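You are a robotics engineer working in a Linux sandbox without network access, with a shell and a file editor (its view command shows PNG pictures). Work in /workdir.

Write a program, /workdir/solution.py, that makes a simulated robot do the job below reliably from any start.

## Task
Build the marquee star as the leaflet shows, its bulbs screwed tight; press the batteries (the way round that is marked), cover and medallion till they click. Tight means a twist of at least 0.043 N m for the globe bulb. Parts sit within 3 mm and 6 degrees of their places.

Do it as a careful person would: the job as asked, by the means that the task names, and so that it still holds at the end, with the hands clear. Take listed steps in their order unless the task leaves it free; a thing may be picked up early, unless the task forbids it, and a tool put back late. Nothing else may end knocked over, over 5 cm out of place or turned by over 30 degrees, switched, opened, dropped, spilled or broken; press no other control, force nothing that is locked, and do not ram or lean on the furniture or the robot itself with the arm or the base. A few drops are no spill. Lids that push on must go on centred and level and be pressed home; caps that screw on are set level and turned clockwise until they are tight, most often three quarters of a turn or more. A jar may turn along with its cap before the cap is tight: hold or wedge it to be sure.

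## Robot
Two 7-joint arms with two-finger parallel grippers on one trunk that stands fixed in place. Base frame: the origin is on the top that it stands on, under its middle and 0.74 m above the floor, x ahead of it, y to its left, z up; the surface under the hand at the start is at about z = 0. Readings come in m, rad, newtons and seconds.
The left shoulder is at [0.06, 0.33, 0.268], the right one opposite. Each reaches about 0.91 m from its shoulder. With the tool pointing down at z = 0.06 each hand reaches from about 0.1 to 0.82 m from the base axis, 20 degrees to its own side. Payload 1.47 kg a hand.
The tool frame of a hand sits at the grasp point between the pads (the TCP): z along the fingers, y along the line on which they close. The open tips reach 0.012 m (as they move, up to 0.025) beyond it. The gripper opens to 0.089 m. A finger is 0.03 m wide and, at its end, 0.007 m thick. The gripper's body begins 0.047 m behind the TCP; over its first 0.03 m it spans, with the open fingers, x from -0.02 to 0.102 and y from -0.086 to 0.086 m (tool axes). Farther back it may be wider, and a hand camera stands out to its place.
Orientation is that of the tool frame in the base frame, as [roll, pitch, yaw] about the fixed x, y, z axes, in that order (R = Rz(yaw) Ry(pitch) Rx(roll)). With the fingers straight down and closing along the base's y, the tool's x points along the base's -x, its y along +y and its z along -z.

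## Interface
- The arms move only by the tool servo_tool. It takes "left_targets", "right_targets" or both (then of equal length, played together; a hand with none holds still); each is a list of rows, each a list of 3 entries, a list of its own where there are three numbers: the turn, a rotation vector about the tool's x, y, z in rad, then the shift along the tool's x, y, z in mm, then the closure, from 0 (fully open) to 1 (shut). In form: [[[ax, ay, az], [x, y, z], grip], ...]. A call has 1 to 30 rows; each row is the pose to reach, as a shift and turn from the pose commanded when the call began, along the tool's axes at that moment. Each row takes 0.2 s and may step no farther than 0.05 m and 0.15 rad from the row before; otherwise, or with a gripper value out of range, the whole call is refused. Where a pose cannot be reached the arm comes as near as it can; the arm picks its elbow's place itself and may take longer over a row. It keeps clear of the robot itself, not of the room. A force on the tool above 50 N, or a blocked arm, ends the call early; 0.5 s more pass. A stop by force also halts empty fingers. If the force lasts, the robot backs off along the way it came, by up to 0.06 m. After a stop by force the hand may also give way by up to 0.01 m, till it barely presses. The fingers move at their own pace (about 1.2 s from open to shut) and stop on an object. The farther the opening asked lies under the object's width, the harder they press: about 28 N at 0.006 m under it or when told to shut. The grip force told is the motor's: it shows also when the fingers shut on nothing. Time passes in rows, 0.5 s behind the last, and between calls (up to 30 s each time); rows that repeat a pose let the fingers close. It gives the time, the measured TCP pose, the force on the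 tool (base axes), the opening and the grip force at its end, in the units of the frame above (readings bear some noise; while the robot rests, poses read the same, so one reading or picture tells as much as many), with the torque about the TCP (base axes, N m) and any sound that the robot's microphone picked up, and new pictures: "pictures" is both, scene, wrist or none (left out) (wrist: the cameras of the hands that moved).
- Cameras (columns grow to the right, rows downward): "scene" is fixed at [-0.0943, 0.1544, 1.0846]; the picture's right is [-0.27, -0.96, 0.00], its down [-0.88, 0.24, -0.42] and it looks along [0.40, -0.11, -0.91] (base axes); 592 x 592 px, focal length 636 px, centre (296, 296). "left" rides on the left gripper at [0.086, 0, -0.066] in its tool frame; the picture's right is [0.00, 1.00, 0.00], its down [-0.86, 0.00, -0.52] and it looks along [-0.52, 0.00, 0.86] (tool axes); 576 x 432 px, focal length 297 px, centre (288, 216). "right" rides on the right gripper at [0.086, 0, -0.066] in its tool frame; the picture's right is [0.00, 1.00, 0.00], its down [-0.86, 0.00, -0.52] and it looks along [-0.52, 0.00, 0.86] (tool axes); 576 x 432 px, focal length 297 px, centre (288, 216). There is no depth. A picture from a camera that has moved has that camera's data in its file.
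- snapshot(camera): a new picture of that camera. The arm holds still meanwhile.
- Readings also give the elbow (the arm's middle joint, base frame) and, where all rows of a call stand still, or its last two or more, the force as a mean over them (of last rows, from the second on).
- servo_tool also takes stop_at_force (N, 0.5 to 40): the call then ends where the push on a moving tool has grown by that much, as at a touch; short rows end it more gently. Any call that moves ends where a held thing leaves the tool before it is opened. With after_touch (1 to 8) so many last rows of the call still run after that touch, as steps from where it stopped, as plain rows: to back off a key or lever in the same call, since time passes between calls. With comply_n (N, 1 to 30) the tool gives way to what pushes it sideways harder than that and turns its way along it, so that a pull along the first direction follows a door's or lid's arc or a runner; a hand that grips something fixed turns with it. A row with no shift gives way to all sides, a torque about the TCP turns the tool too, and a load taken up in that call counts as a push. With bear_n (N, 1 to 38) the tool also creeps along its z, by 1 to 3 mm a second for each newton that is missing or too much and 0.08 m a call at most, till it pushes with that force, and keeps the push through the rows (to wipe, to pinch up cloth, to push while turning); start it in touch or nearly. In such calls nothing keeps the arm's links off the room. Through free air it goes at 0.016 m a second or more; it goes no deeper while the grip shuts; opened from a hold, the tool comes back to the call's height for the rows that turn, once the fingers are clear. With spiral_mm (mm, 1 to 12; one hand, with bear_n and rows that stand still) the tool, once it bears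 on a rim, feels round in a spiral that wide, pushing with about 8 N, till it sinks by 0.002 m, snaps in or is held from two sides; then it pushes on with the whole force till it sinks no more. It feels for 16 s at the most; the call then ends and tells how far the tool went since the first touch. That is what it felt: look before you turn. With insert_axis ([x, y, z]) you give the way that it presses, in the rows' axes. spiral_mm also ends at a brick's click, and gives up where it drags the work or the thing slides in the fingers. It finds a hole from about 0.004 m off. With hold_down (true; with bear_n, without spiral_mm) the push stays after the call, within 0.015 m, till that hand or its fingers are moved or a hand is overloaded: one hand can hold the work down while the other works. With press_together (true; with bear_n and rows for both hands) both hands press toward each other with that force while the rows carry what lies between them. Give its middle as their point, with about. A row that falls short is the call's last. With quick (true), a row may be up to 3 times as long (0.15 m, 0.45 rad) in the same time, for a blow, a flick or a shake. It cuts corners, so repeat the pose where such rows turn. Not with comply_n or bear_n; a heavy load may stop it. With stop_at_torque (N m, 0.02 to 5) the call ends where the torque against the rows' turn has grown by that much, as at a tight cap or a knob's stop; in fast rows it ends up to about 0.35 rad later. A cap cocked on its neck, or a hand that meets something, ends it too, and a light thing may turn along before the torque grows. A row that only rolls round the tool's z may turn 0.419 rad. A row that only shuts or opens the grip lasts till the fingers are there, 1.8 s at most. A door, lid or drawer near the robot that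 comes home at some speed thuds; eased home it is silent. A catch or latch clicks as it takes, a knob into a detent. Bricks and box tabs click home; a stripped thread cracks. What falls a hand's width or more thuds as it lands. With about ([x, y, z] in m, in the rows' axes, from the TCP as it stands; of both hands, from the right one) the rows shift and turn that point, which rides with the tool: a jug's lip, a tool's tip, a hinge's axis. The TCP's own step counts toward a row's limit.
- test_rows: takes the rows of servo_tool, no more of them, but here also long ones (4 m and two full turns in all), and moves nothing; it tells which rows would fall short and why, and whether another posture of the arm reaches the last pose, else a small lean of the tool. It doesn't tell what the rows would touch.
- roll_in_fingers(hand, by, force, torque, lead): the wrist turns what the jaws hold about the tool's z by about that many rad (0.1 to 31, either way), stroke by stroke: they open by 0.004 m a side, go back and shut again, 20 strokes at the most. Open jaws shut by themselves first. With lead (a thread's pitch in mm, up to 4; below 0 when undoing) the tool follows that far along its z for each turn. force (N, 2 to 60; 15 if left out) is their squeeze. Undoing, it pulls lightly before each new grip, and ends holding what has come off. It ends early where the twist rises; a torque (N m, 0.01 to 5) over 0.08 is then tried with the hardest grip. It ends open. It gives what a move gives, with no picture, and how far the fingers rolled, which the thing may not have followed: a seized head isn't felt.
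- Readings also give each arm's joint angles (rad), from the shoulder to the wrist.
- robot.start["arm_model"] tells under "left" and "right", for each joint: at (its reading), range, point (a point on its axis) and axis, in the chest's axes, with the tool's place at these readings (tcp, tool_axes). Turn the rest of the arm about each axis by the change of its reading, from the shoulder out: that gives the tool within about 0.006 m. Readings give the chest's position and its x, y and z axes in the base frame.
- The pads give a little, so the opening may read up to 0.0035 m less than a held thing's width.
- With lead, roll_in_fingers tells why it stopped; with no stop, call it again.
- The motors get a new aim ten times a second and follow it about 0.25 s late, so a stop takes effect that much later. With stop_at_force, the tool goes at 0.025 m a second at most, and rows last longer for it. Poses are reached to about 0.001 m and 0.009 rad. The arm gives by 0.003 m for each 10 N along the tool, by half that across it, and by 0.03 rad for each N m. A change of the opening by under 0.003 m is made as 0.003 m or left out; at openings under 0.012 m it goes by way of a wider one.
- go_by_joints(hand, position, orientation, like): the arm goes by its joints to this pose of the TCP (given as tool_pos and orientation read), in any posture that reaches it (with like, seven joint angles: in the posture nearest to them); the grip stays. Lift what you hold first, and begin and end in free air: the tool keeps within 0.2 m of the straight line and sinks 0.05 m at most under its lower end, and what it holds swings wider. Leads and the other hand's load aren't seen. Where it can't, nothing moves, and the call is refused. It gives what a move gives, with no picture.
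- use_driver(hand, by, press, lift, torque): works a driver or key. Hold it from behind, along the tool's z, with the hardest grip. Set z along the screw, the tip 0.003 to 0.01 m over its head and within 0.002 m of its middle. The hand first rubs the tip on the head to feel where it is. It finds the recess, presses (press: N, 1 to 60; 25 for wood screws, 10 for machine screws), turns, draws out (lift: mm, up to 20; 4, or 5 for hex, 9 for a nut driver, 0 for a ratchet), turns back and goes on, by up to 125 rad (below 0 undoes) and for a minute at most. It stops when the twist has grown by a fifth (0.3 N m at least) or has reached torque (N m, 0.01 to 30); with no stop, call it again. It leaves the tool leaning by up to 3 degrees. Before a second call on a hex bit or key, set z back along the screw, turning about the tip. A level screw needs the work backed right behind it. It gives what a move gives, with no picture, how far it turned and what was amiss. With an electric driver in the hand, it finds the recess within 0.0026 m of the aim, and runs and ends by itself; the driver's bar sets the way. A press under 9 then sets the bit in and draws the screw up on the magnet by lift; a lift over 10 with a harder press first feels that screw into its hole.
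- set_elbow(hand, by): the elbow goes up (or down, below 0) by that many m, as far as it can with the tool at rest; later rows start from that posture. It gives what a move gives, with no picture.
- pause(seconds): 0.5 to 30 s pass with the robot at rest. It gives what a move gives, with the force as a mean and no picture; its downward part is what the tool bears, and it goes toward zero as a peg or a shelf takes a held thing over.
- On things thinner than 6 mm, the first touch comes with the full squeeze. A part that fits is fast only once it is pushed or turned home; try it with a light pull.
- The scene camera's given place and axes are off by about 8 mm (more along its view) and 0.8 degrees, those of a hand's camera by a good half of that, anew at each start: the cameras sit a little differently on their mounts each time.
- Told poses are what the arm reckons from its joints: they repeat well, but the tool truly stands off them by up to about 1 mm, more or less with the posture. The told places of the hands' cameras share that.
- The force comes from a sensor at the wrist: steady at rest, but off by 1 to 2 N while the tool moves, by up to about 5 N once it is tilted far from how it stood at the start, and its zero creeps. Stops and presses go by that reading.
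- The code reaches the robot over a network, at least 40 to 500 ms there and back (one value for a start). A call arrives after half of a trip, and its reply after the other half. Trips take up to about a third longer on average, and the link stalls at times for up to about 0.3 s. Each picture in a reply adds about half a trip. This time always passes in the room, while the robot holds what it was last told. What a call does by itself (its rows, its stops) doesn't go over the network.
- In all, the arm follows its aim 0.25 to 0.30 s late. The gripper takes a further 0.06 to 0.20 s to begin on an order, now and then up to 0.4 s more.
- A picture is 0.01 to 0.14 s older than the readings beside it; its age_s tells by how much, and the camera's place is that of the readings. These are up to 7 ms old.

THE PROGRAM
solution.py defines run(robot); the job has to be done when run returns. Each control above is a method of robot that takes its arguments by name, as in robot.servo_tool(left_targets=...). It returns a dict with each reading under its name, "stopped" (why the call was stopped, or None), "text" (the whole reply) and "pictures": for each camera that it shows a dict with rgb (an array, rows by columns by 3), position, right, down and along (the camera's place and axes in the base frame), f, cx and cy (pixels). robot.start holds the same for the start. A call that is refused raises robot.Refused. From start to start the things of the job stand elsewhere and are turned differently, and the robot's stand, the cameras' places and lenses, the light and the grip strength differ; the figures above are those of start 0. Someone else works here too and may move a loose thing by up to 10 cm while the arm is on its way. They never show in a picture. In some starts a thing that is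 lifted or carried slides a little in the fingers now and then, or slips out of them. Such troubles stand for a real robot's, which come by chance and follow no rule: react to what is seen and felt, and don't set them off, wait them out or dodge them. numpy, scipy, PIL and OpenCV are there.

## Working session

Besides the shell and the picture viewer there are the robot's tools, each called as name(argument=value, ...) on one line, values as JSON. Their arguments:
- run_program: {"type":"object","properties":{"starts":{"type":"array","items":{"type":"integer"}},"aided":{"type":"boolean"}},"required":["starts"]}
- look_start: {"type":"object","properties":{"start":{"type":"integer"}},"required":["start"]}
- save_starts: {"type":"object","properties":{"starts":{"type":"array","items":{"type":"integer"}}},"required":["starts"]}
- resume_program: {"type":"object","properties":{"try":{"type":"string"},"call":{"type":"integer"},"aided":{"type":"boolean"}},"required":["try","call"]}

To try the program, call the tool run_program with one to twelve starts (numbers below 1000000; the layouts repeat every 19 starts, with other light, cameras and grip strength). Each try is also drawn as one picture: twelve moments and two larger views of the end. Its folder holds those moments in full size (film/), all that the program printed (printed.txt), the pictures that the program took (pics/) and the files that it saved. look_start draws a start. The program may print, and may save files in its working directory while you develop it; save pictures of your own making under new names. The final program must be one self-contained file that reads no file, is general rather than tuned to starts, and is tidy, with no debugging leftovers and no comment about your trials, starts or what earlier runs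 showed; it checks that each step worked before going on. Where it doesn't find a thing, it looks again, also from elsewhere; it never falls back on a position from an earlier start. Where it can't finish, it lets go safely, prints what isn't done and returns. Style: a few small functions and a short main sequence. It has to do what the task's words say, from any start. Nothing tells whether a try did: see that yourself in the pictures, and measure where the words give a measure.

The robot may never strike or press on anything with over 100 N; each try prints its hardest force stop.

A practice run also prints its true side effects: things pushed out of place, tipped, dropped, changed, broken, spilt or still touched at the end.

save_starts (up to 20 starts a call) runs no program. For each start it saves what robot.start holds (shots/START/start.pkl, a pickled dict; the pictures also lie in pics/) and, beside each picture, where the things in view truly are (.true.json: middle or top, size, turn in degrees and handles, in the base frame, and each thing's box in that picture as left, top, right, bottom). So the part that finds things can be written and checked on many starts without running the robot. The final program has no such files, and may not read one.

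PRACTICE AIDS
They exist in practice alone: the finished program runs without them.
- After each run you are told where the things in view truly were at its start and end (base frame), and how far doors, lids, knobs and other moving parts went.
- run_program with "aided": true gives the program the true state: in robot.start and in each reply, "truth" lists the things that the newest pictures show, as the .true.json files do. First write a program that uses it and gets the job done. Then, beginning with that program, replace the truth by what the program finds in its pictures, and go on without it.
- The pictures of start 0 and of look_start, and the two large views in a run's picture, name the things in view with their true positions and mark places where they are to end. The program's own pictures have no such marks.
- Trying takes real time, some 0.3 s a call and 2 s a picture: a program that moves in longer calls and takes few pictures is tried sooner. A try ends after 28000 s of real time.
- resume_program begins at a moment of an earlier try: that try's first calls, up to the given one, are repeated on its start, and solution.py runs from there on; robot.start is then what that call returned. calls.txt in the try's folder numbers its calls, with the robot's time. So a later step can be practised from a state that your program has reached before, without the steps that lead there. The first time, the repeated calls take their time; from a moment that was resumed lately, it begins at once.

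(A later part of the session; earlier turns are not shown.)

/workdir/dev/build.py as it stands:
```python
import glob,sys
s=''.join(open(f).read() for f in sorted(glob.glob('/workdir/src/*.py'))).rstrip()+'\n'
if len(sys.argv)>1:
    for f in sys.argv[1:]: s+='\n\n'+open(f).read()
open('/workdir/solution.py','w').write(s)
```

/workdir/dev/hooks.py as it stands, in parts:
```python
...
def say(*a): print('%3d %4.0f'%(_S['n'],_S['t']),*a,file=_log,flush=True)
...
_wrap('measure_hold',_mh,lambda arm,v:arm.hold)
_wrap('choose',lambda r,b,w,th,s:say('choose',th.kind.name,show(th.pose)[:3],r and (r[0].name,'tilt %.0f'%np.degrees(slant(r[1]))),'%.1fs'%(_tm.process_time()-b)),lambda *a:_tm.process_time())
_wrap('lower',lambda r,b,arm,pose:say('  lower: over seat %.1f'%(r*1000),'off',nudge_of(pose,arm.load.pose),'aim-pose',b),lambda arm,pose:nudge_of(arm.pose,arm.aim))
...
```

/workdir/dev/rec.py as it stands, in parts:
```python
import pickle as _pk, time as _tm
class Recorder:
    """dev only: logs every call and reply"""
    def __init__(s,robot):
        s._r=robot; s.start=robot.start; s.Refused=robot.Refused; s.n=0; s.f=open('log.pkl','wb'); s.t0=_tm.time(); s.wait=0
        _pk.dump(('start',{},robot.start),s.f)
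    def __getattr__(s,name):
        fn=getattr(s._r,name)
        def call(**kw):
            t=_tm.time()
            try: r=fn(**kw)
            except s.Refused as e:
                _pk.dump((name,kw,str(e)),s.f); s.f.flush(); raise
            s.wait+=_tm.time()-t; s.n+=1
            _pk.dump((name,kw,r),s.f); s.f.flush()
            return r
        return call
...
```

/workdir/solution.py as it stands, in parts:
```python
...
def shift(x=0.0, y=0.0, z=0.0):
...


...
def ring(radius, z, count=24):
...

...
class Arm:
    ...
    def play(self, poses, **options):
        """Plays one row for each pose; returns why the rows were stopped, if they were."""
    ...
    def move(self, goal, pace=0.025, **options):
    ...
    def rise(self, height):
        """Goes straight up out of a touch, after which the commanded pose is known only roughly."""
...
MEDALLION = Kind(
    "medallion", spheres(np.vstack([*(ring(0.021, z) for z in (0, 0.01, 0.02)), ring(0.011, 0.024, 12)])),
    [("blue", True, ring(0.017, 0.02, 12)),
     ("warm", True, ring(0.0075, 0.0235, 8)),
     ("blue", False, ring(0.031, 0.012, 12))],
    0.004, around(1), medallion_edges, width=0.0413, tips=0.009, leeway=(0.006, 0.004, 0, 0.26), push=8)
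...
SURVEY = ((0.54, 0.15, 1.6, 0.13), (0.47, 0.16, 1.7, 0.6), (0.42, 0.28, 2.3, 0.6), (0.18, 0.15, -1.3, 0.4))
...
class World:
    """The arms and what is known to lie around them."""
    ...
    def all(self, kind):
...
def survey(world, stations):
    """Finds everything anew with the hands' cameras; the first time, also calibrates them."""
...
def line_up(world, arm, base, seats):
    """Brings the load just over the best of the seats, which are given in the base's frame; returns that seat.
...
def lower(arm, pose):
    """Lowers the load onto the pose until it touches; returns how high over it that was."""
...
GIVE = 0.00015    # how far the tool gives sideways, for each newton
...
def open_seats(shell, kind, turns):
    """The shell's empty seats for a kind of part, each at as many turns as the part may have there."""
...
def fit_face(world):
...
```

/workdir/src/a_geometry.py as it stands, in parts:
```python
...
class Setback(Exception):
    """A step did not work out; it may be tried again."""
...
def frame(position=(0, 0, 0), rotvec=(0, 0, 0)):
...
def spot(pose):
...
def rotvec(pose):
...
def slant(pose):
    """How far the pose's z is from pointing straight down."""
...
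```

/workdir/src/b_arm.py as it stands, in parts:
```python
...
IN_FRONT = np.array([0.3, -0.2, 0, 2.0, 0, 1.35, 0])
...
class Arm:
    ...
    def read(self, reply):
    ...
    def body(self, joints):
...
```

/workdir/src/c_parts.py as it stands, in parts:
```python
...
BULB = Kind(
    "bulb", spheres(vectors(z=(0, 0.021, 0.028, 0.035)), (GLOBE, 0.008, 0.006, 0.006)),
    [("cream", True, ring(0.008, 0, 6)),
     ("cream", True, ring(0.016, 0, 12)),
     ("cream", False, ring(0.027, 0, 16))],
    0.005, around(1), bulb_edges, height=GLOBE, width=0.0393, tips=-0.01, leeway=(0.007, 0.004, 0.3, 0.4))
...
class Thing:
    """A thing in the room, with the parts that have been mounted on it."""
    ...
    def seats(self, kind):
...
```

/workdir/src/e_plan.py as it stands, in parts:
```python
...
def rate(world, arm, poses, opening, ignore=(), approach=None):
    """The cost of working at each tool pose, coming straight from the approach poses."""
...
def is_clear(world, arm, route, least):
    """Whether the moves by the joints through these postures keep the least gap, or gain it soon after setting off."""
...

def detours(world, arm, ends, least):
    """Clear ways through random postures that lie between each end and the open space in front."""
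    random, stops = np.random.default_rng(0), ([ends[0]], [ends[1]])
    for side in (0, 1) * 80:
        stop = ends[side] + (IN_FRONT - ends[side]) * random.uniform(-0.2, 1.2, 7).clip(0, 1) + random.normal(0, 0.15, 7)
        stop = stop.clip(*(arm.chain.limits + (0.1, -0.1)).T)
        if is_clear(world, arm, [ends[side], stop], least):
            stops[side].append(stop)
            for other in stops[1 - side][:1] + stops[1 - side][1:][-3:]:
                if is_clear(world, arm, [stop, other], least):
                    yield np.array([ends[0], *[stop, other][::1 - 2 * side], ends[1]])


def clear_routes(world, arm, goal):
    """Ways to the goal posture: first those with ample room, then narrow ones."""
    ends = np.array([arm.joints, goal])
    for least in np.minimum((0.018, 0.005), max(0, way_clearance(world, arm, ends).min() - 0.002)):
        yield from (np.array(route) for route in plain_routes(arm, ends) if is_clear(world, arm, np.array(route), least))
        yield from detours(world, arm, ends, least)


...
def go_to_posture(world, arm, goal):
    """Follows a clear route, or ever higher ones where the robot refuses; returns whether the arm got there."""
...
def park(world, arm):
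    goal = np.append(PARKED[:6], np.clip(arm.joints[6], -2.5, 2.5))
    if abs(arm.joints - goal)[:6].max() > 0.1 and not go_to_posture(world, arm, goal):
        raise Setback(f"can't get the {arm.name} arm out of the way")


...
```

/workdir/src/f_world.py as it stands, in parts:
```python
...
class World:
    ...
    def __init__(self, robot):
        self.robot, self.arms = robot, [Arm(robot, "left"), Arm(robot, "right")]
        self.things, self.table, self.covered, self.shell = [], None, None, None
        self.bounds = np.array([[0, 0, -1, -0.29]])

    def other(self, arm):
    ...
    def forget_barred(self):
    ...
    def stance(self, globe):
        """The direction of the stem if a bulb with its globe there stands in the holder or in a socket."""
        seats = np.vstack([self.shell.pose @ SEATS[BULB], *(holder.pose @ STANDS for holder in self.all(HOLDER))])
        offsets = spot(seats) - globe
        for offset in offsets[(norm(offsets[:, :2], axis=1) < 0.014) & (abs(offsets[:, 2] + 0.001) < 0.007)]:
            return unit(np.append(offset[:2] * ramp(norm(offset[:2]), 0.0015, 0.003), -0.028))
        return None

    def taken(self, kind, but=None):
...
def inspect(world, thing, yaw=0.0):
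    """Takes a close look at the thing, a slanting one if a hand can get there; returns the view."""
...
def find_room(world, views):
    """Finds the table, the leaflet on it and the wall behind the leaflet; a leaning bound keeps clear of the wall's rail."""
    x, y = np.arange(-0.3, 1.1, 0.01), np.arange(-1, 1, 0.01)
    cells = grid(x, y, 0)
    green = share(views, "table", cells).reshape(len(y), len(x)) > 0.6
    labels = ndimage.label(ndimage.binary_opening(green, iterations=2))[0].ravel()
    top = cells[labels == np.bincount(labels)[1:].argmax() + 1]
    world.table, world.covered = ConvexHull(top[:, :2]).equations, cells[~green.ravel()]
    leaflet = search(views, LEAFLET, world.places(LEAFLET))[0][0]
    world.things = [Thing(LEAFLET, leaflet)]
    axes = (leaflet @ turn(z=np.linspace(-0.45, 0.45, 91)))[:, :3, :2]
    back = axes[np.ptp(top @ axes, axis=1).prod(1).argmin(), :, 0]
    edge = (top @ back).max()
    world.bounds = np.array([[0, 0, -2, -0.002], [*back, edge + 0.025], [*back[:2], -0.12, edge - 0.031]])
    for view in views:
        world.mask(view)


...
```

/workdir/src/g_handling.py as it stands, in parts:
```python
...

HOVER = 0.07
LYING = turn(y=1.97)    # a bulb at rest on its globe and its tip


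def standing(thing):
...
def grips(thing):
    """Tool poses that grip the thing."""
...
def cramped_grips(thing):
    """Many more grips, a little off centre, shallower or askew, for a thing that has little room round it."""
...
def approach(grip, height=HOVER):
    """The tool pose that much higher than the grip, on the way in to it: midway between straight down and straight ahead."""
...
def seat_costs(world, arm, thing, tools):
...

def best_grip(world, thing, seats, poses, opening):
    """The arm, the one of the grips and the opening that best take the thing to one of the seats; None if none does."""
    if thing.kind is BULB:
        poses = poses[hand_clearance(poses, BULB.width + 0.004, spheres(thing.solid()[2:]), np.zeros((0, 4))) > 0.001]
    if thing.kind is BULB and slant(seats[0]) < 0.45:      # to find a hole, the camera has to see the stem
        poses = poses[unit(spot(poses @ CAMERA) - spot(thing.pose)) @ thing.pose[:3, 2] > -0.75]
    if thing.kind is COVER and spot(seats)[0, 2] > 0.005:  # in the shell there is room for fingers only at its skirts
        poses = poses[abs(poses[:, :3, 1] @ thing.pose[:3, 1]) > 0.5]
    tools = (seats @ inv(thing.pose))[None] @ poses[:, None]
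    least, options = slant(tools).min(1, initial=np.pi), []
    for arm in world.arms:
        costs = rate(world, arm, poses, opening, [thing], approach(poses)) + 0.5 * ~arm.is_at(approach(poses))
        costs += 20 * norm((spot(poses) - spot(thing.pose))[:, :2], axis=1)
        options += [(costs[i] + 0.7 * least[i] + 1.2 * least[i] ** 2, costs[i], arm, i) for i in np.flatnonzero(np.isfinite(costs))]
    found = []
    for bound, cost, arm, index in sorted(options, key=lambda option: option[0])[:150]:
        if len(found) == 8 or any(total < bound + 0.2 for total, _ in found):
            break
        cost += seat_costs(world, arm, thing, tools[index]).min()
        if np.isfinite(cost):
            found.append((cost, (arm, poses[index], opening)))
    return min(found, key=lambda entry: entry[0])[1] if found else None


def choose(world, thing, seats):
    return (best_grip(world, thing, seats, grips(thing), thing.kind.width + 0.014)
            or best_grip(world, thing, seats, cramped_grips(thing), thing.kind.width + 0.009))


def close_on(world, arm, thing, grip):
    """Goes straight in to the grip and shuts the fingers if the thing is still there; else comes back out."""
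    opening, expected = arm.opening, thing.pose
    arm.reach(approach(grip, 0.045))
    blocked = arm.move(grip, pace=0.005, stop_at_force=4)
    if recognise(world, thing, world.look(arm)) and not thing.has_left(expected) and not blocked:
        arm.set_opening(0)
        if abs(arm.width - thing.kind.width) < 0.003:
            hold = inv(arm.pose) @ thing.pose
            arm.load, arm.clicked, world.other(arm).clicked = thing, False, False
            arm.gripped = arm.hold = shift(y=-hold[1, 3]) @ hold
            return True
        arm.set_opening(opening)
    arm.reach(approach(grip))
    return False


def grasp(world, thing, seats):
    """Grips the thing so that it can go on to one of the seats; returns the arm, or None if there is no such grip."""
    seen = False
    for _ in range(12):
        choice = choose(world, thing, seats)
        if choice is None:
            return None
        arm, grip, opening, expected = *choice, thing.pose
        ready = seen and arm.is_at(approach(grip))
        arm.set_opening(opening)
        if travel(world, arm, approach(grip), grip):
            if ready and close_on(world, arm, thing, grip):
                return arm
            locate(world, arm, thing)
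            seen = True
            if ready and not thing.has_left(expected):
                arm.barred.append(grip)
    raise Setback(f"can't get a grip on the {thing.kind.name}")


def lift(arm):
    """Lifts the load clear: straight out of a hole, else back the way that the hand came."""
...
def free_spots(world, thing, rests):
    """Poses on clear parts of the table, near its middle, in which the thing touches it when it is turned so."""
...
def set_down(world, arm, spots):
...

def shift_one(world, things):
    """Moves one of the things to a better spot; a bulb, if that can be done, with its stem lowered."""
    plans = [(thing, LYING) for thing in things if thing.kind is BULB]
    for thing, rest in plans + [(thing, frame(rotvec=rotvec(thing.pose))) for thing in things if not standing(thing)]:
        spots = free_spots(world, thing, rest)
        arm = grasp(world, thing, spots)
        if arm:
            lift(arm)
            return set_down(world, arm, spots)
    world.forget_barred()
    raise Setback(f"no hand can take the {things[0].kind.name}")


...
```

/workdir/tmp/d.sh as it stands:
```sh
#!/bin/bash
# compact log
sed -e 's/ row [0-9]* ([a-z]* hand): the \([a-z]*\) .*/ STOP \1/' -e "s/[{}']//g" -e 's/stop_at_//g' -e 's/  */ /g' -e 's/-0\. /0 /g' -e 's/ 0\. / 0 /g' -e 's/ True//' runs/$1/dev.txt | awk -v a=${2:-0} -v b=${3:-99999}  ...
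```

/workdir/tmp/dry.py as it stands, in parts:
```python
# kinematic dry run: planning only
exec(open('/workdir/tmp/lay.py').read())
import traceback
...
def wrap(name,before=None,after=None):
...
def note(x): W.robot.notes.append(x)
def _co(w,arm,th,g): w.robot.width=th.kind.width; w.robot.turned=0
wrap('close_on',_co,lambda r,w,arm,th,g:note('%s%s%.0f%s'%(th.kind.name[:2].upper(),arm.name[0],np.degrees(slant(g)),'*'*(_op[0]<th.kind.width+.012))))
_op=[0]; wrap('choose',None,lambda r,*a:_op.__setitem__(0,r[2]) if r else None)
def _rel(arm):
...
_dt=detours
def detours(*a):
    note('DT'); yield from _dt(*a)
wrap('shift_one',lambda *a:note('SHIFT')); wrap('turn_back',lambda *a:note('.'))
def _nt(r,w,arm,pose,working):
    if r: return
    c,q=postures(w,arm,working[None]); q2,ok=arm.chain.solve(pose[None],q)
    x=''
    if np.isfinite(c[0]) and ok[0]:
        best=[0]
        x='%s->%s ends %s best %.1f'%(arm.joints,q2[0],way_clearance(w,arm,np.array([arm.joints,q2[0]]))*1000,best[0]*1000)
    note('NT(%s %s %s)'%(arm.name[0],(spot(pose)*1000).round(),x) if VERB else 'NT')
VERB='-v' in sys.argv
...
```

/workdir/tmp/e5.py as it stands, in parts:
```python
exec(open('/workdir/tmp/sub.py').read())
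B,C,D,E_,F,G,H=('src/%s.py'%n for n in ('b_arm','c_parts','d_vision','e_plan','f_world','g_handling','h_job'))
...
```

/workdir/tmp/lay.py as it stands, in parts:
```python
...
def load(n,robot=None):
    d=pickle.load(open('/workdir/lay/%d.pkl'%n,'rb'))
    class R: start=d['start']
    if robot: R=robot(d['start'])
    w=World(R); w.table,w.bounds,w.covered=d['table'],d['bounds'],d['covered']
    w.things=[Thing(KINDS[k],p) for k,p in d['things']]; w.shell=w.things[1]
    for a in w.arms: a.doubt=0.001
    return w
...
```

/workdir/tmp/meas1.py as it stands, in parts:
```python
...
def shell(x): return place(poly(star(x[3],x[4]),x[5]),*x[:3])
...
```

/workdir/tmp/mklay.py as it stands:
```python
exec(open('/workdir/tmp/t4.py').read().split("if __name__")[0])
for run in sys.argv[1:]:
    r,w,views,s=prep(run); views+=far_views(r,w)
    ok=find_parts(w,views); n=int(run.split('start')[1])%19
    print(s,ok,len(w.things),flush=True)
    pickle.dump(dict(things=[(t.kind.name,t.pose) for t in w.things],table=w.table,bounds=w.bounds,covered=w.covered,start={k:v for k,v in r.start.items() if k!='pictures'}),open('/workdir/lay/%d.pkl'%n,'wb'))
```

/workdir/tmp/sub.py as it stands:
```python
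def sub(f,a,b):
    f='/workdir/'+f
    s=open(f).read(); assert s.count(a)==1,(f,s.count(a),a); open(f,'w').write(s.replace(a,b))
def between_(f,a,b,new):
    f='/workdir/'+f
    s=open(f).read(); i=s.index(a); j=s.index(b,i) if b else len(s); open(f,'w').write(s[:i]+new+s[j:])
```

```bash
cd /workdir && export OMP_NUM_THREADS=1 OPENBLAS_NUM_THREADS=1 && sed -i "s/n=int(run.split('start')\[1\])%19/n=int(run.split('start')[1])/" tmp/mklay.py && python tmp/mklay.py runs/019_start{37,42,49,41} | cut -c1-100 && python - <<'E'
exec(open('tmp/sub.py').read())
sub('tmp/dry.py',"_op=[0]; wrap('choose',None,lambda r,*a:_op.__setitem__(0,r[2]) if r else None)","""_op=[0,0,0]
def _ch(r,w,th,seats,*a):
    if r:
        arm,g,op=r; _op[:]=op,rate(w,arm,g[None],op,[th],approach(g)[None])[0],seat_costs(w,arm,th,seats@inv(th.pose)@g).min()
wrap('choose',None,_ch)""")
sub('tmp/dry.py',"""note('%s%s%.0f%s'%(th.kind.name[:2].upper(),arm.name[0],np.degrees(slant(g)),'*'*(_op[0]<th.kind.width+.012)))""","""note('%s%s%.0f%s[%.1f+%.1f]'%(th.kind.name[:2].upper(),arm.name[0],np.degrees(slant(g)),'*'*(_op[0]<th.kind.width+.012),*_op[1:]))""")
sub('tmp/dry.py',"note('NT(%s %s %s)'%(arm.name[0],(spot(pose)*1000).round(),x) if VERB else 'NT')","note('NT(%s %s %s)'%(arm.name[0],(spot(pose)*1000).round(),x) if VERB else 'NT%.1f+%.1f'%tuple(_op[1:]))")
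sub('tmp/dry.py',"note('DT'); yield","yield")
E
(timeout 500 python tmp/dry.py 37 49 3 > tmp/d1.txt 2>&1 &) ; timeout 500 python tmp/dry.py 42 15 13 4 2>&1 | cut -c1-700; sleep 30; cat tmp/d1.txt | cut -c1-700
```

```text
start37 wall 795 leaf 7/-0/0 cal 1.00 0/-0/2 cal 1.00 0/-0/2 True 14
start42 wall 748 leaf 2/-0/1 cal 1.00 1/0/3 cal 1.00 1/-0/0 True 14
start49 wall 745 leaf 1/0/-0 cal 0.99 1/0/1 cal 1.00 1/-0/1 True 14
start41 wall 487 leaf 4/-0/-0 cal 1.00 0/0/-0 cal 1.00 0/0/-0 True 14
42 OK 53s 563 BAr0[1.8+0.1] >0 | BAr0[1.2+0.7] >0 | COl14[0.4+0.5] >14 | FAl0[0.4+2.3] >0 | BUr46*[1.1+3.6] >50 BUr0[0.0+0.0] .7 | BUl47*[1.8+0.6] >23 BUr0[0.0+0.0] .7 | BUr37[0.9+0.8] >33 BUl0[0.1+0.1] .6 | BUr37[0.9+0.8] >33 BUl0[0.1+1.7] .8 | BUr63[2.0+0.3] >16 BUl0[0.1+2.3] .7 | MEl29[0.7+0.7] >29 | 
15 OK 74s 571 BAl29[2.3+0.8] >29 | BAr0[1.2+0.8] >0 | COl14[7.9+0.4] >14 | FAl0[0.2+0.6] >0 | BUl29[0.6+1.3] >42 BUl0[0.0+0.0] .6 | BUl37[1.8+1.9] >43 BUl0[0.0+0.0] .6 | BUl37[1.0+0.8] >30 BUl0[0.0+0.5] .6 | SHIFT BUr14[0.3+0.9] >33 BUl29[1.3+1.6] >48 BUl0[0.0+1.8] .6 | SHIFT BUr37*[2.8+0.7] >21 BUl46[2.7+1.1] >34 BUl0[0.0+1.8] .8 | MEl14[0.3+0.3] >14 | 
13 OK 59s 537 BAr0[1.2+0.1] >0 | BAr0[1.2+0.8] >0 | COr0[0.1+0.2] >0 | FAl14[0.2+0.3] >14 | BUr37[1.3+1.1] >35 BUr0[0.0+0.1] .7 | BUr63[2.2+0.8] >28 BUr0[0.0+0.1] .7 | BUr37[1.0+0.8] >32 BUr0[0.0+0.2] .7 | BUl55*[4.6+2.7] >46 BUr0[0.0+0.2] .7 | NT2.0+0.6 NT3.5+1.2 NT4.3+0.3 BUl29[4.1+1.2] >40 BUl0[0.0+1.7] .7 | MEr0[0.2+0.1] >0 | 
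4 OK 40s 543 BAr0[1.8+0.1] >0 | BAr0[1.2+0.7] >0 | COl14[0.4+0.5] >14 | FAl0[0.3+2.3] >0 | BUr29[0.6+1.2] >42 BUl0[0.1+0.1] .6 | BUr14[0.3+1.7] >51 BUl0[0.1+0.1] .6 | BUl39*[1.0+2.2] >37 BUr0[0.0+0.0] .6 | BUr37[0.9+0.8] >33 BUl0[0.1+1.7] .7 | BUr63[2.0+0.3] >14 BUl0[0.1+2.1] .6 | MEl29[0.7+0.7] >29 | 
37 OK 87s 509 BAl0[1.2+0.0] >0 | BAl0[1.2+0.6] >0 | COr29[1.7+0.9] >29 | FAl0[0.1+0.0] >0 | BUl29[1.2+1.5] >40 BUr0[0.0+0.0] .6 | BUr46[2.1+0.7] >28 BUr0[0.0+0.0] .6 | BUr46[1.5+1.8] >33 BUr0[0.0+0.1] .6 | BUr63[2.0+0.7] >27 BUr0[0.0+0.1] .6 | NT1.2+0.8 NT1.7+0.4 NT2.4+0.0 NT2.5+1.0 NT3.1+0.8 NT3.7+0.3 NT4.8+0.1 NT5.5+1.5 NT7.5+0.7 BUr46[7.5+1.4] >31 BUr0[0.0+0.1] .6 | MEr0[0.0+0.1] >0 | 
49 OK 81s 527 BAr14[3.1+0.8] >14 | BAr0[1.2+0.8] >0 | COl0[0.4+0.4] >0 | FAl0[0.4+0.4] >0 | BUr46[1.1+0.7] >30 BUr0[0.0+0.1] .6 | BUr37[2.0+2.3] >38 BUr0[0.0+0.1] .6 | BUr37[0.9+0.5] >25 BUr0[0.0+0.1] .6 | NT3.0+2.4 NT2.6+0.1 NT2.1+0.9 NT2.7+0.7 BUl29[2.5+1.8] >43 BUl0[0.0+0.0] .7 | NT3.0+2.4 SHIFT BUl14[0.3+0.5] >18 BUr46[1.1+0.8] >31 BUr0[0.0+0.2] .6 | MEl0[0.1+0.3] >0 | 
3 OK 46s 531 BAl0[1.2+0.1] >0 | BAl0[1.2+0.7] >0 | COr14[0.3+0.4] >14 | FAr29[0.9+0.9] >29 | BUr37[0.9+0.8] >34 BUl0[0.0+0.0] .6 | BUl37[0.8+0.9] >34 BUl0[0.6+0.0] .6 | BUr29[0.6+0.9] >35 BUl0[0.0+0.0] .6 | BUl63[3.5+3.4] >43 BUl0[0.0+0.1] .6 | SHIFT BUr29[0.7+1.6] >22 BUr46[1.1+0.7] >31 BUl0[0.0+0.1] .6 | MEl14[0.3+0.3] >14 | 
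```

```bash
cd /workdir && for r in runs/015_* runs/016_* runs/019_*; do echo -n "${r#runs/0}: "; grep "  see " $r/dev.txt | sed -e 's/.*see \([a-z]*\).*moved \([0-9.]*\).*/\1 \2/' | awk '$2>25{printf "%s %d, ",$1,$2}'; echo -n "| "; done | sed 's/_start/:/g'; echo; bash tmp/d.sh 019_start49 598 627 | cut -c1-130 | tail -12
```

```text
15:0: bulb 88, bulb 62, bulb 78, | 15:1: bulb 94, bulb 94, bulb 62, bulb 92, bulb 62, bulb 150, bulb 35, bulb 77, bulb 62, bulb 94, bulb 59, bulb 41, bulb 90, bulb 46, bulb 55, bulb 38, bulb 55, bulb 55, bulb 56, bulb 53, bulb 59, bulb 61, bulb 42, bulb 54, bulb 47, bulb 45, bulb 47, bulb 52, | 15:11: bulb 31, bulb 31, bulb 31, bulb 27, bulb 27, bulb 27, bulb 27, bulb 27, bulb 27, bulb 27, bulb 28, bulb 28, bulb 27, bulb 27, bulb 27, bulb 27, bulb 27, bulb 27, bulb 27, bulb 27, bulb 27, bulb 27, bulb 27, bulb 31, bulb 76, | 15:12: | 15:13: cover 81, bulb 47, bulb 87, bulb 33, bulb 62, bulb 94, bulb 90, bulb 77, bulb 34, bulb 59, bulb 67, bulb 89, bulb 94, bulb 93, bulb 69, bulb 61, bulb 48, bulb 74, bulb 52, bulb 65, | 15:14: bulb 64, bulb 77, bulb 64, bulb 30, bulb 26, bulb 26, bulb 26, bulb 26, bulb 26, bulb 26, bulb 26, bulb 26, bulb 26, bulb 26, bulb 26, bulb 26, bulb 26, bulb 26, bulb 26, bulb 26, bulb 26, bulb 26, bulb 26, bulb 26, bulb 26, bulb 26, bulb 26, bulb 26, bulb 26, bulb 26, bulb 26, bulb 26, bulb 26, bulb 26, bulb 26, bulb 26, bulb 26, bulb 26, bulb 26, bulb 26, bulb 26, bulb 26, bulb 26, bulb 26, bulb 26, bulb 26, bulb 26, bulb 26, bulb 26, bulb 26, bulb 26, bulb 26, bulb 26, bulb 26, bulb 26, bulb 25, bulb 25, bulb 26, bulb 27, bulb 27, bulb 27, bulb 27, bulb 27, bulb 27, bulb 27, bulb 27, bulb 27, bulb 27, bulb 27, bulb 27, bulb 27, bulb 27, bulb 27, bulb 27, bulb 27, bulb 27, bulb 27, bulb 27, bulb 27, bulb 27, | 15:15: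 bulb 88, bulb 59, bulb 90, | 15:3: cover 46, bulb 80, bulb 80, bulb 65, bulb 41, bulb 81, bulb 81, | 15:4: bulb 73, bulb 84, bulb 94, bulb 30, | 15:5: bulb 62, bulb 32, | 15:6: bulb 62, bulb 62, bulb 39, | 15:7: bulb 63, bulb 79, bulb 46, bulb 78, bulb 78, bulb 31, | 16:16: cover 47, bulb 71, bulb 61, bulb 94, bulb 64, bulb 69, | 16:17: bulb 47, bulb 105, bulb 30, bulb 78, bulb 47, bulb 78, bulb 62, | 16:18: bulb 79, bulb 63, bulb 94, bulb 92, bulb 79, | 16:19: bulb 78, bulb 71, bulb 38, bulb 46, bulb 92, | 16:20: bulb 94, bulb 38, bulb 31, bulb 94, bulb 78, bulb 94, | 16:21: bulb 62, bulb 94, bulb 31, bulb 78, | 16:23: cover 70, bulb 76, bulb 40, bulb 78, bulb 75, | 16:30: bulb 62, bulb 62, bulb 93, bulb 47, | 16:31: cover 47, bulb 31, bulb 94, bulb 90, bulb 47, bulb 78, | 16:32: bulb 47, bulb 30, bulb 47, bulb 48, bulb 78, bulb 25, | 16:33: bulb 87, bulb 33, bulb 61, | 16:34: bulb 88, bulb 57, bulb 94, bulb 88, | 19:35: cover 108, cover 47, bulb 28, bulb 34, bulb 65, bulb 94, bulb 34, bulb 34, bulb 94, | 19:36: bulb 62, | 19:37: bulb 94, bulb 31, bulb 25, | 19:38: bulb 78, bulb 47, bulb 130, bulb 62, bulb 94, bulb 122, bulb 78, | 19:39: bulb 94, bulb 30, bulb 62, bulb 83, bulb 92, | 19:41: face 55, | 19:42: bulb 32, bulb 63, bulb 76, bulb 33, bulb 78, bulb 91, | 19:43: bulb 31, bulb 47, bulb 47, bulb 47, bulb 62, | 19:49: bulb 47, bulb 69, bulb 47, bulb 94, bulb 46, bulb 94, bulb 47, | 19:50: cover 47, bulb 90, bulb 46, bulb 57, bulb 78, bulb 46, bulb 78, | 19:51: bulb 62, bulb 103, bulb 31, bulb 47, bulb 40, | 19:53: bulb 36, bulb 73, bulb 26, bulb 83, bulb 83, | 
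605 1048 REFUSED go_by_joints right load False room 30 30 self 16 17 q [ 0.3 0.1 1.1 2.5 -0.2 0.6 2.3] -> [ 0.9 0.4 0.9 2. -0.8 1.
614 1088 see bulb sup 0.97 [111.3 114.9 18.9 180. 69.2 158.8] moved 1.6 err 1/-1/158/2
614 1088 choose bulb [111.3 114.9 18.9] (right, tilt 16) 9.3s
618 1100 see bulb sup 0.99 [111.1 115. 19.1 180. 67.6 159.4] moved 0.9 err 1/-1/158/1
618 1100 choose bulb [111.1 115. 19.1] (right, tilt 16) 6.1s
623 1111 see bulb sup 0.92 [110.9 115.4 19.4 180. 69.4 159.1] moved 1.1 err 1/-0/158/2
624 1113 gripped w 39.0
626 1116 SETBACK in stand_bulb : the right arm cant get there
626 1116 == clear_hands
627 1119 == put_away
627 1119 == stand_bulb
627 1119 SETBACK in stand_bulb : the right arm cant get there
```

```bash
cd /workdir && export OMP_NUM_THREADS=1 OPENBLAS_NUM_THREADS=1 && python - <<'E'
exec(open('tmp/sub.py').read())
g='src/g_handling.py'
sub(g,'''def best_grip(world, thing, seats, poses, opening):
    """The arm, the one of the grips and the opening that best take the thing to one of the seats; None if none does."""''','''def best_grip(world, thing, seats, poses, opening, limit):
    """The arm, the grip and the opening that best take the thing to one of the seats; None if all cost over the limit."""''')
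sub(g,'''for i in np.flatnonzero(np.isfinite(costs))]
    found = []
    for bound, cost, arm, index in sorted(options, key=lambda option: option[0])[:150]:
        if len(found) == 8 or any(total < bound + 0.2 for total, _ in found):
            break
        cost += seat_costs(world, arm, thing, tools[index]).min()
        if np.isfinite(cost):
''','''for i in np.flatnonzero(costs < limit)]
    found = []
    for bound, cost, arm, index in sorted(options, key=lambda option: option[0])[:150]:
        if len(found) == 8 or bound > limit or any(total < bound + 0.2 for total, _ in found):
            break
        cost += seat_costs(world, arm, thing, tools[index]).min()
        if cost < limit:
''')
between_(g,'def choose','def close_on','''def choose(world, thing, seats, limit):
    choice = best_grip(world, thing, seats, grips(thing), thing.kind.width + 0.014, limit)
    if choice or limit <= EASY:
        return choice
    return best_grip(world, thing, seats, cramped_grips(thing), thing.kind.width + 0.009, limit)


''')
sub(g,'''def grasp(world, thing, seats):''','''def grasp(world, thing, seats, limit=np.inf):''')
sub(g,'''        choice = choose(world, thing, seats)
        if choice is None:
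            return None
''','''        choice = choose(world, thing, seats, limit)
        if choice is None:
            break
''')
sub(g,'''    raise Setback(f"can't get a grip on the {thing.kind.name}")
''','''    return None
''')
sub(g,"HOVER = 0.07\n","HOVER = 0.07\nEASY = 3.5              # the cost up to which a grip and its seat leave the arm ample room\n")
between_(g,'def shift_one','','''def shift_one(world, things, limit):
    """Moves one of the things to a better spot, a bulb with its stem lowered if it can; returns whether it moved one."""
    plans = [(thing, LYING) for thing in things if thing.kind is BULB]
    for thing, rest in plans + [(thing, frame(rotvec=rotvec(thing.pose))) for thing in things if not standing(thing)]:
        spots = free_spots(world, thing, rest)
        arm = grasp(world, thing, spots, limit)
        if arm:
            lift(arm)
            set_down(world, arm, spots)
            return True
    return False


def fetch(world, things, seats):
    """Picks up one of the things for one of the seats; one that lies awkwardly, by way of a better spot."""
    if not things:
        raise Setback("a part is missing")
    lying = things[0].kind is BULB and not standing(things[0])
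    for limit in (EASY, 1.6 * EASY) * lying + (np.inf,) * 3:
        for thing in things:
            arm = grasp(world, thing, seats, limit)
            if arm:
                lift(arm)
                return arm
        if not shift_one(world, things, limit) and limit > 2 * EASY:
            for thing in things:
                with suppress(Setback):
                    inspect(world, thing)
    world.forget_barred()
    raise Setback(f"no hand can take the {things[0].kind.name} to its place")


''')
e='src/e_plan.py'
between_(e,'def detours','def clear_routes','''def detours(world, arm, ends, least):
    """Clear ways through random postures, which grow from each end toward the open space in front."""
    random, ways = world.random, ([[ends[0]]], [[ends[1]]])
    for side in (0, 1) * 80:
        way = ways[side][random.integers(len(ways[side])) * random.integers(2)]
        stop = way[-1] + (IN_FRONT - way[-1]) * random.uniform(-0.2, 1.2, 7).clip(0, 1) + random.normal(0, 0.15, 7)
        stop = stop.clip(*(arm.chain.limits + (0.1, -0.1)).T)
        if is_clear(world, arm, [way[-1], stop], least):
            ways[side].append([*way, stop])
            for other in ways[1 - side][:1] + ways[1 - side][1:][-3:]:
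                if is_clear(world, arm, [stop, other[-1]], least):
                    yield np.array([*way, stop, *other[::-1]][::1 - 2 * side])


''')
sub(e,"    if abs(arm.joints - goal)[:6].max() > 0.1 and not go_to_posture(world, arm, goal):","    if abs(arm.body(arm.joints) - arm.body(goal)).max() > 0.025 and not go_to_posture(world, arm, goal):")
f='src/f_world.py'
sub(f,"        self.bounds = np.array([[0, 0, -1, -0.29]])\n","        self.bounds, self.random = np.array([[0, 0, -1, -0.29]]), np.random.default_rng(0)\n")
sub(f,"[[0, 0, -2, -0.002], [*back, edge + 0.025]","[[0, 0, -2, -0.002], [-1, 0, 0, 0.36], [*back, edge + 0.025]")
sub('tmp/lay.py',"    w.things=[Thing(","    w.bounds=np.vstack([w.bounds,[-1,0,0,0.36]])\n    w.things=[Thing(")
sub('dev/hooks.py',"lambda r,b,w,th,s:say('choose',","lambda r,b,w,th,s,lim:say('choose','%.1f'%lim,")
sub('tmp/dry.py',"wrap('shift_one',lambda *a:note('SHIFT'))","wrap('shift_one',lambda *a:note('SHIFT%.1f'%a[-1]))")
E
(timeout 560 python tmp/dry.py 37 49 3 14 > tmp/d1.txt 2>&1 &) ; timeout 540 python tmp/dry.py 42 15 13 11 13:2 2>&1 | sed 's/.*s [0-9]* BA/&/; s/BA.*FA[^|]*|//' | cut -c1-700; sleep 10; cat tmp/d1.txt | sed 's/BA.*FA[^|]*|//' | cut -c1-700
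```

```text
42 OK 45s 597  BUr37[0.9+0.8] >33 BUl0[0.1+0.1] .6 | BUr37[0.9+0.8] >33 BUl0[0.1+0.1] .7 | BUr63[2.0+0.3] >16 BUl0[0.1+1.7] .8 | SHIFT3.5 BUr0[0.0+0.2] >3 BUl46[1.1+0.8] >31 BUr0[0.0+0.0] .7 | SHIFT3.5 BUr37[0.8+1.2] >39 BUl46[1.1+0.8] >31 BUr0[0.0+0.1] .7 | MEl29[0.7+0.7] >29 | 
15 OK 51s 573  BUl29[0.6+1.3] >42 BUl0[0.0+0.0] .6 | BUl37[1.0+0.8] >30 BUl0[0.0+0.0] .6 | SHIFT3.5 BUl0[0.2+0.2] >12 BUl29[0.6+1.6] >48 BUl0[0.0+0.5] .6 | SHIFT3.5 BUr14[0.3+0.9] >33 BUl29[1.3+1.6] >48 BUl0[0.0+1.8] .6 | SHIFT3.5 SHIFT5.6 BUr37*[2.8+0.7] >21 BUl46[2.7+1.1] >34 BUl0[0.0+1.8] .8 | MEl14[0.3+0.3] >14 | 
13 OK 71s 569  BUr37[1.3+1.1] >35 BUr0[0.0+0.1] .7 | BUr37[1.0+0.8] >32 BUr0[0.0+0.1] .7 | NT2.0+0.6 SHIFT3.5 BUl14[0.3+0.3] >16 BUl46[1.1+0.8] >31 BUl0[0.0+0.0] .6 | NT2.0+0.6 SHIFT3.5 NT1.9+0.3 BUl29[2.0+0.7] >28 BUl46[1.1+0.8] >31 BUl0[0.0+0.8] .7 | SHIFT3.5 NT1.9+0.3 BUr29[2.2+0.7] >29 BUr46[1.2+1.0] >34 BUl0[0.0+1.7] .7 | MEr0[0.2+0.1] >0 | 
11 OK 47s 564  BUr46[1.1+0.5] >22 BUr0[0.0+0.1] .7 | BUl29[1.5+1.2] >40 BUl0[0.0+0.0] .7 | BUr46[1.1+0.6] >25 BUr0[0.0+0.1] .7 | NT2.6+0.1 SHIFT3.5 BUr0[0.1+0.1] >2 BUr46[1.1+0.8] >31 BUr0[0.0+0.1] .7 | SHIFT3.5 BUl14[0.3+0.4] >15 BUr46[1.1+0.8] >31 BUr0[0.0+0.2] .7 | MEl0[0.1+0.3] >0 | 
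13:2 OK 99s 564  BUr37[1.3+1.1] >35 BUr0[0.0+0.1] .7 | BUl37[1.0+0.8] >32 BUl0[0.0+0.0] .6 | SHIFT3.5 BUl14[0.3+0.3] >16 BUl37[0.9+1.2] >40 BUl0[0.0+0.1] .7 | SHIFT3.5 NT2.1+0.3 BUr54[2.7+1.2] >30 BUr0[0.0+0.2] .7 | SHIFT3.5 NT2.1+0.3 SHIFT5.6 NT1.5+1.7 NT1.9+2.1 NT2.3+1.2 NT2.2+2.3 NT2.0+2.7 NT3.2+1.6 SHIFTinf NT3.0+2.2 NT3.9+1.6 NT4.3+2.3 BUr63*[4.4+2.6] >66 BUr46[1.1+0.8] >31 BUr0[0.0+1.3] .7 | MEl0[0.0+1.3] >0 | 
37 OK 78s 518  BUl29[1.2+1.5] >40 BUr0[0.0+0.0] .6 | BUr46[2.1+0.7] >28 BUr0[0.0+0.0] .6 | BUr63[2.4+0.3] IK? >14 BUr0[0.0+0.1] .6 | NT1.2+0.8 NT1.7+0.4 NT2.4+0.0 SHIFT3.5 BUr0[0.0+0.0] >1 BUl29[0.7+1.6] >48 BUr0[0.0+0.1] .6 | NT1.2+0.8 BUr46[1.7+0.4] NT1.7+0.4 >20 BUr0[0.0+0.1] .6 | MEr0[0.0+0.1] >0 | 
49 OK 43s 547  BUr46[1.1+0.7] >30 BUr0[0.0+0.1] .6 | BUr37[0.9+0.5] >25 BUr0[0.0+0.1] .6 | SHIFT3.5 BUl0[0.1+0.1] >0 BUr46[1.1+0.8] >31 BUr0[0.0+0.1] .6 | SHIFT3.5 BUl14[0.3+0.5] >18 BUr46[1.1+0.8] >31 BUr0[0.0+0.2] .6 | SHIFT3.5 BUr0[0.1+0.1] >3 BUl37[1.0+1.2] >40 BUl0[0.0+0.3] .7 | MEl0[0.1+0.3] >0 | 
3 OK 34s 541  BUr37[0.9+0.8] >34 BUl0[0.0+0.0] .6 | BUl37[0.8+0.9] >34 BUl0[0.6+0.0] .6 | BUr29[0.6+0.9] >35 BUl0[0.0+0.0] .6 | SHIFT3.5 BUr0[2.5+0.1] >6 BUr46[1.1+0.8] >31 BUl0[0.0+0.1] .6 | SHIFT3.5 BUr29[0.7+1.6] >22 BUr46[1.1+0.7] >31 BUl0[0.0+0.1] .6 | MEl14[0.3+0.3] >14 | 
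14 OK 69s 586  BUl37[0.8+0.9] >32 BUr0[0.0+0.1] .7 | BUl37[1.0+1.0] >34 BUr0[0.0+0.1] .7 | BUr29[0.6+1.1] >40 BUr0[0.0+0.1] .7 | SHIFT3.5 BUl37[1.3+1.1] >38 NT2.8+1.6 SHIFT5.6 BUr37*[2.3+0.3] >13 BUr46[2.4+2.8] >40 BUr0[0.0+0.2] .7 | SHIFT3.5 BUr0[0.0+0.2] >10 BUr29[2.0+2.4] >50 BUr0[0.0+0.2] .7 | MEl0[0.2+0.0] >0 | 
```

```bash
cd /workdir && python - <<'E'
exec(open('tmp/sub.py').read())
sub('src/e_plan.py',"way = ways[side][random.integers(len(ways[side])) * random.integers(2)]","way = ways[side][random.integers(len(ways[side])) * random.integers(2 - side)]")
sub('src/e_plan.py','''    """Clear ways through random postures, which grow from each end toward the open space in front."""''','''    """Clear ways through random postures between each end and the open space in front.

    Only the way out may take several of them, so that the arm does not go into corners that are hard to leave.
    """''')
E
for r in 35 36 38 39 42 43 49 50 51 53; do echo -n "$r: "; awk '/== fit_medallion/{f=1} f' runs/019_start$r/dev.txt | grep -E "lower:|bear_n" | sed -e 's/.*over seat \([-0-9.]*\).*/L\1/' -e "s/.*bear_n': \([0-9]*\).*/\1N/" | tr '\n' ' '; echo -n " | tight z/T: "; grep -B1 "MOUNTED bulb" runs/019_start$r/dev.txt | grep bear_n | sed -e 's/.* z \([0-9.]*\) .*Tz \([-0-9.]*\) .*/\1:\2/' | tr '\n' ' '; echo -n " | lowers: "; grep "lower:" runs/019_start$r/dev.txt | sed -e 's/.*over seat \([-0-9.]*\).*/\1/' | awk '$1>3||$1<-4{printf "%s ",$1}'; echo; done; grep -h "NO GRIP" runs/019_*/dev.txt | wc -l; grep -il "leant\|crack\|thud" runs/019_*/dev.txt
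```

```text
35: L-1.3 10N 16N 22N  | tight z/T: 79.0:0.3 77.6:0.38 79.4:0.27 79.8:0.33 76.5:0.13  | lowers: 
36: L-2.4 10N 16N 22N  | tight z/T: 79.2:0.23 78.4:0.12 79.1:0.33 79.6:0.22 79.7:0.32  | lowers: 8.2 
38: L9.1 L9.4 L-1.7 10N 16N 22N  | tight z/T: 79.0:0.29 76.3:0.24 79.5:0.25 76.8:0.29 78.7:0.33  | lowers: 9.4 9.1 9.4 
39: L9.3 L-2.0 10N 16N 22N  | tight z/T: 80.0:0.24 79.6:0.35 79.7:0.26 79.4:0.28 78.6:0.09  | lowers: 6.7 13.5 13.5 13.6 13.2 9.3 
42: L8.4 L8.1 L3.2 L7.7 L4.9 L8.9 L8.4 L9.4 L3.7 L8.1 L4.6 L8.6 L9.0 L4.6 L2.6 10N 16N 22N  | tight z/T: 79.4:0.26 78.6:0.14 79.0:0.18 78.9:0.32 79.8:0.3  | lowers: 9.5 4.3 3.8 5.5 8.4 8.1 3.2 7.7 4.9 8.9 8.4 9.4 3.7 8.1 4.6 8.6 9.0 4.6 
43: L9.6 L10.8 L8.9 L8.6 L9.5 L9.3 L-2.0 10N 16N 22N  | tight z/T: 78.3:0.29 79.5:0.28 78.8:0.29 79.2:0.13 78.3:0.31  | lowers: 9.6 10.8 8.9 8.6 9.5 9.3 
49: L9.7 L9.9 L-0.5 10N 16N 22N  | tight z/T: 78.8:0.11 79.0:0.26 79.2:0.09 78.3:0.24 79.8:0.3  | lowers: 9.7 9.9 
50: L-2.0 10N 16N 22N  | tight z/T: 77.7:0.27 79.5:0.28 79.3:0.31 78.7:0.32 79.4:0.21  | lowers: 
51: L9.2 L8.8 L9.5 L-1.7 10N 16N 22N  | tight z/T: 79.1:0.3 79.2:0.12 79.0:0.31 78.3:0.32 79.3:0.33  | lowers: 8.7 9.2 8.8 9.5 
53: L8.5 L9.3 L15.6 L7.7 L6.0 L5.5 L8.4 L5.2 L2.7 10N 16N 22N  | tight z/T: 79.4:0.17 78.1:0.24 79.4:0.24 77.1:0.21 79.2:0.36  | lowers: 9.3 8.8 7.3 13.7 13.8 13.5 3.5 4.2 4.7 8.5 9.3 15.6 7.7 6.0 5.5 8.4 5.2 
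3
```

```bash
cd /workdir && tail -22 runs/018_start31/solution.py | cut -c1-220; awk '/== fit_medallion/{f=1} f' runs/019_start42/dev.txt | sed -e 's/  */ /g' -e 's/row [0-9].*//' | cut -c1-125 | sed -n '7,22p'
```

```text
                STEPS[kind](world)
        except (Setback, robot.Refused) as trouble:
            print("Setback:", trouble)
            stations = SURVEY + SECOND_LOOK
            failures.append(len(still_to_do(world)))
    with suppress(Setback, robot.Refused):
        clear_hands(world)
    print("Not done:", ", ".join(kind.name for kind in still_to_do(world)) or "nothing")


def run(robot):
    w=World(robot); L,R=w.arms
    for arm in w.arms: arm.move(shift(z=max(0,0.36-spot(arm.pose)[2]))@arm.pose)
    park(w,R); w.bounds=np.array([[0,0,-1,-0.2]])
    print(go_to_posture(w,L,np.array([0.57,-0.26,0.42,2.49,0.01,0.18,2.42])),L.joints)
    L.set_opening(0.0385)
    way=L.chain.forward(np.linspace(L.joints,[1.27,0.15,-0.12,2.56,0.63,-0.31,2.41],181)[1:])[0]
    for rows in np.split(way,12)[:11]:
        s=L.play(rows,stop_at_force=3); print(spot(L.pose).round(3),L.joints,L.force,L.reply['left_wrist_torque'],s)
        if s: break
    cv2.imwrite('scene.png',robot.snapshot(camera='scene')['pictures']['scene']['rgb'][...,::-1])
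    cv2.imwrite('left.png',robot.snapshot(camera='left')['pictures']['left']['rgb'][...,::-1])
1101 1834 hold medallion sup 0.67 change [ 0.2 0.1 1.9 -0. 2.3 0.7] err 2/-1/0
1101 1834 see shell True sup 0.63 [198.1 150.6 0. 0. 0. -97.8] moved 1.6 err 1/-0/0
1104 1842 hold medallion sup 0.65 change [-0.3 0.1 0.4 -1.2 -0. -0.8] err 2/-2/0
1104 1842 see shell False sup 0.40 [198.1 150.6 0. 0. 0. -97.8] moved 0.0 err 1/-0/0
1106 1850 l {'stop_at_force': 8} z 80.3 w 41.5 F 0.0 -0.1 -0.4 Tz 0.02 q7 -0.10 
1106 1850 lower: over seat 8.4 off [ 0.6 -0.5 8.4 -0.2 -0.1 -0.2] aim-pose [ 0.1 0.3 0. -0.1 0.1 -0.2]
1109 1854 l {'stop_at_force': 8} z 80.0 w 41.5 F 0.0 0.0 -0.4 Tz 0.01 q7 -0.10 
1109 1854 lower: over seat 8.1 off [ 0.2 -0.9 8.1 0.1 0. -0.3] aim-pose [ 0. 0. 0. -0. -0. -0.]
1112 1858 l {'stop_at_force': 8} z 75.1 w 41.5 F 0.2 0.0 0.2 Tz 0.01 q7 -0.10 
1112 1858 lower: over seat 3.2 off [ 0.7 0.5 3.2 0.2 0.1 -0.3] aim-pose [ 0. 0. 0. -0. 0. -0.]
1115 1862 l {'stop_at_force': 8} z 79.6 w 41.5 F -0.2 0.0 -0.5 Tz 0.01 q7 -0.10 
1115 1862 lower: over seat 7.7 off [ 0.3 -0.9 7.7 -0. -0. -0.1] aim-pose [0. 0. 0. 0. 0. 0.]
1118 1867 l {'stop_at_force': 8} z 76.8 w 41.5 F 0.1 -0.6 0.2 Tz 0.04 q7 -0.10 
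1118 1867 lower: over seat 4.9 off [ 0.1 -0.2 4.9 0.1 0.3 -0.1] aim-pose [0. 0. 0. 0. 0. 0.]
1121 1871 l {'stop_at_force': 8} z 80.8 w 41.5 F 0.0 0.1 -0.1 Tz 0.02 q7 -0.10 
1121 1871 lower: over seat 8.9 off [ 0.7 -0.4 8.9 0.1 0.2 0.4] aim-pose [ 0. 0. 0. -0. 0. 0.]
```

```bash
cd /workdir && cat > dev/exp_med.py <<'E'
def run(robot):
    w=World(robot); out=open('exp.txt','w')
    def P(*a): print(*a,file=out,flush=True)
    for arm in w.arms: arm.move(shift(z=max(0,0.36-spot(arm.pose)[2]))@arm.pose)
    survey(w,SURVEY); fit_face(w)
    seats=open_seats(w.shell,MEDALLION,20); arm=fetch(w,w.all(MEDALLION),w.shell.pose@seats)
    MEDALLION.push=3
    def h(): return round((spot(arm.pose@arm.hold)[2]-0.033)*1000,1)
    def down(): return list(-arm.aim[2,:3])
    def m1():
        for _ in range(2):
            arm.play(np.tile(arm.aim,(12,1,1)),bear_n=5,comply_n=1.5,insert_axis=down()); arm.aim=arm.pose; yield h()
            if h()<1: break
    def m2():
        arm.play(np.tile(arm.aim,(5,1,1)),bear_n=8,spiral_mm=2.5,insert_axis=down()); yield h(); yield [l for l in arm.reply['text'].split('\n') if 'spiral' in l or 'felt' in l][:1]
    def m3():
        for _ in range(10):
            goal=shift(*(GIVE*arm.force[:2]),-0.0015*(arm.force[2]<6))@arm.aim
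            arm.play(np.tile(goal,(3,1,1))); yield (h(),*np.round(arm.force).astype(int).tolist())
            if h()<0.5: break
    for m in (m3,m1,m2):
        seat=line_up(w,arm,w.shell,seats); P('tilt',round(np.degrees(slant(arm.pose))),m.__name__)
        for k,off in enumerate((np.zeros(3),*ring(0.0012,0,3),*ring(0.002,0,3)*-1)):
            t=lower(arm,frame(off)@w.shell.pose@seat); res=[]
            try:
                if t>0.002: res=list(m())
            except robot.Refused as e: res=['REF',str(e)[:200]]
            d=inv(w.shell.pose@seat)@arm.pose@arm.hold
            P(k,round(t*1000,1),str(res).replace('np.float64','').replace(' ',''),'tilt',round(np.degrees(np.arccos(d[2,2])),1),arm.clicked)
            if arm.clicked: return
            arm.aim=arm.pose; arm.rise(0.02-h()/1000)
        arm.rise(0.05)
E
python dev/build.py dev/exp_med.py && tail -3 solution.py
```

```text
            if arm.clicked: return
            arm.aim=arm.pose; arm.rise(0.02-h()/1000)
        arm.rise(0.05)
```

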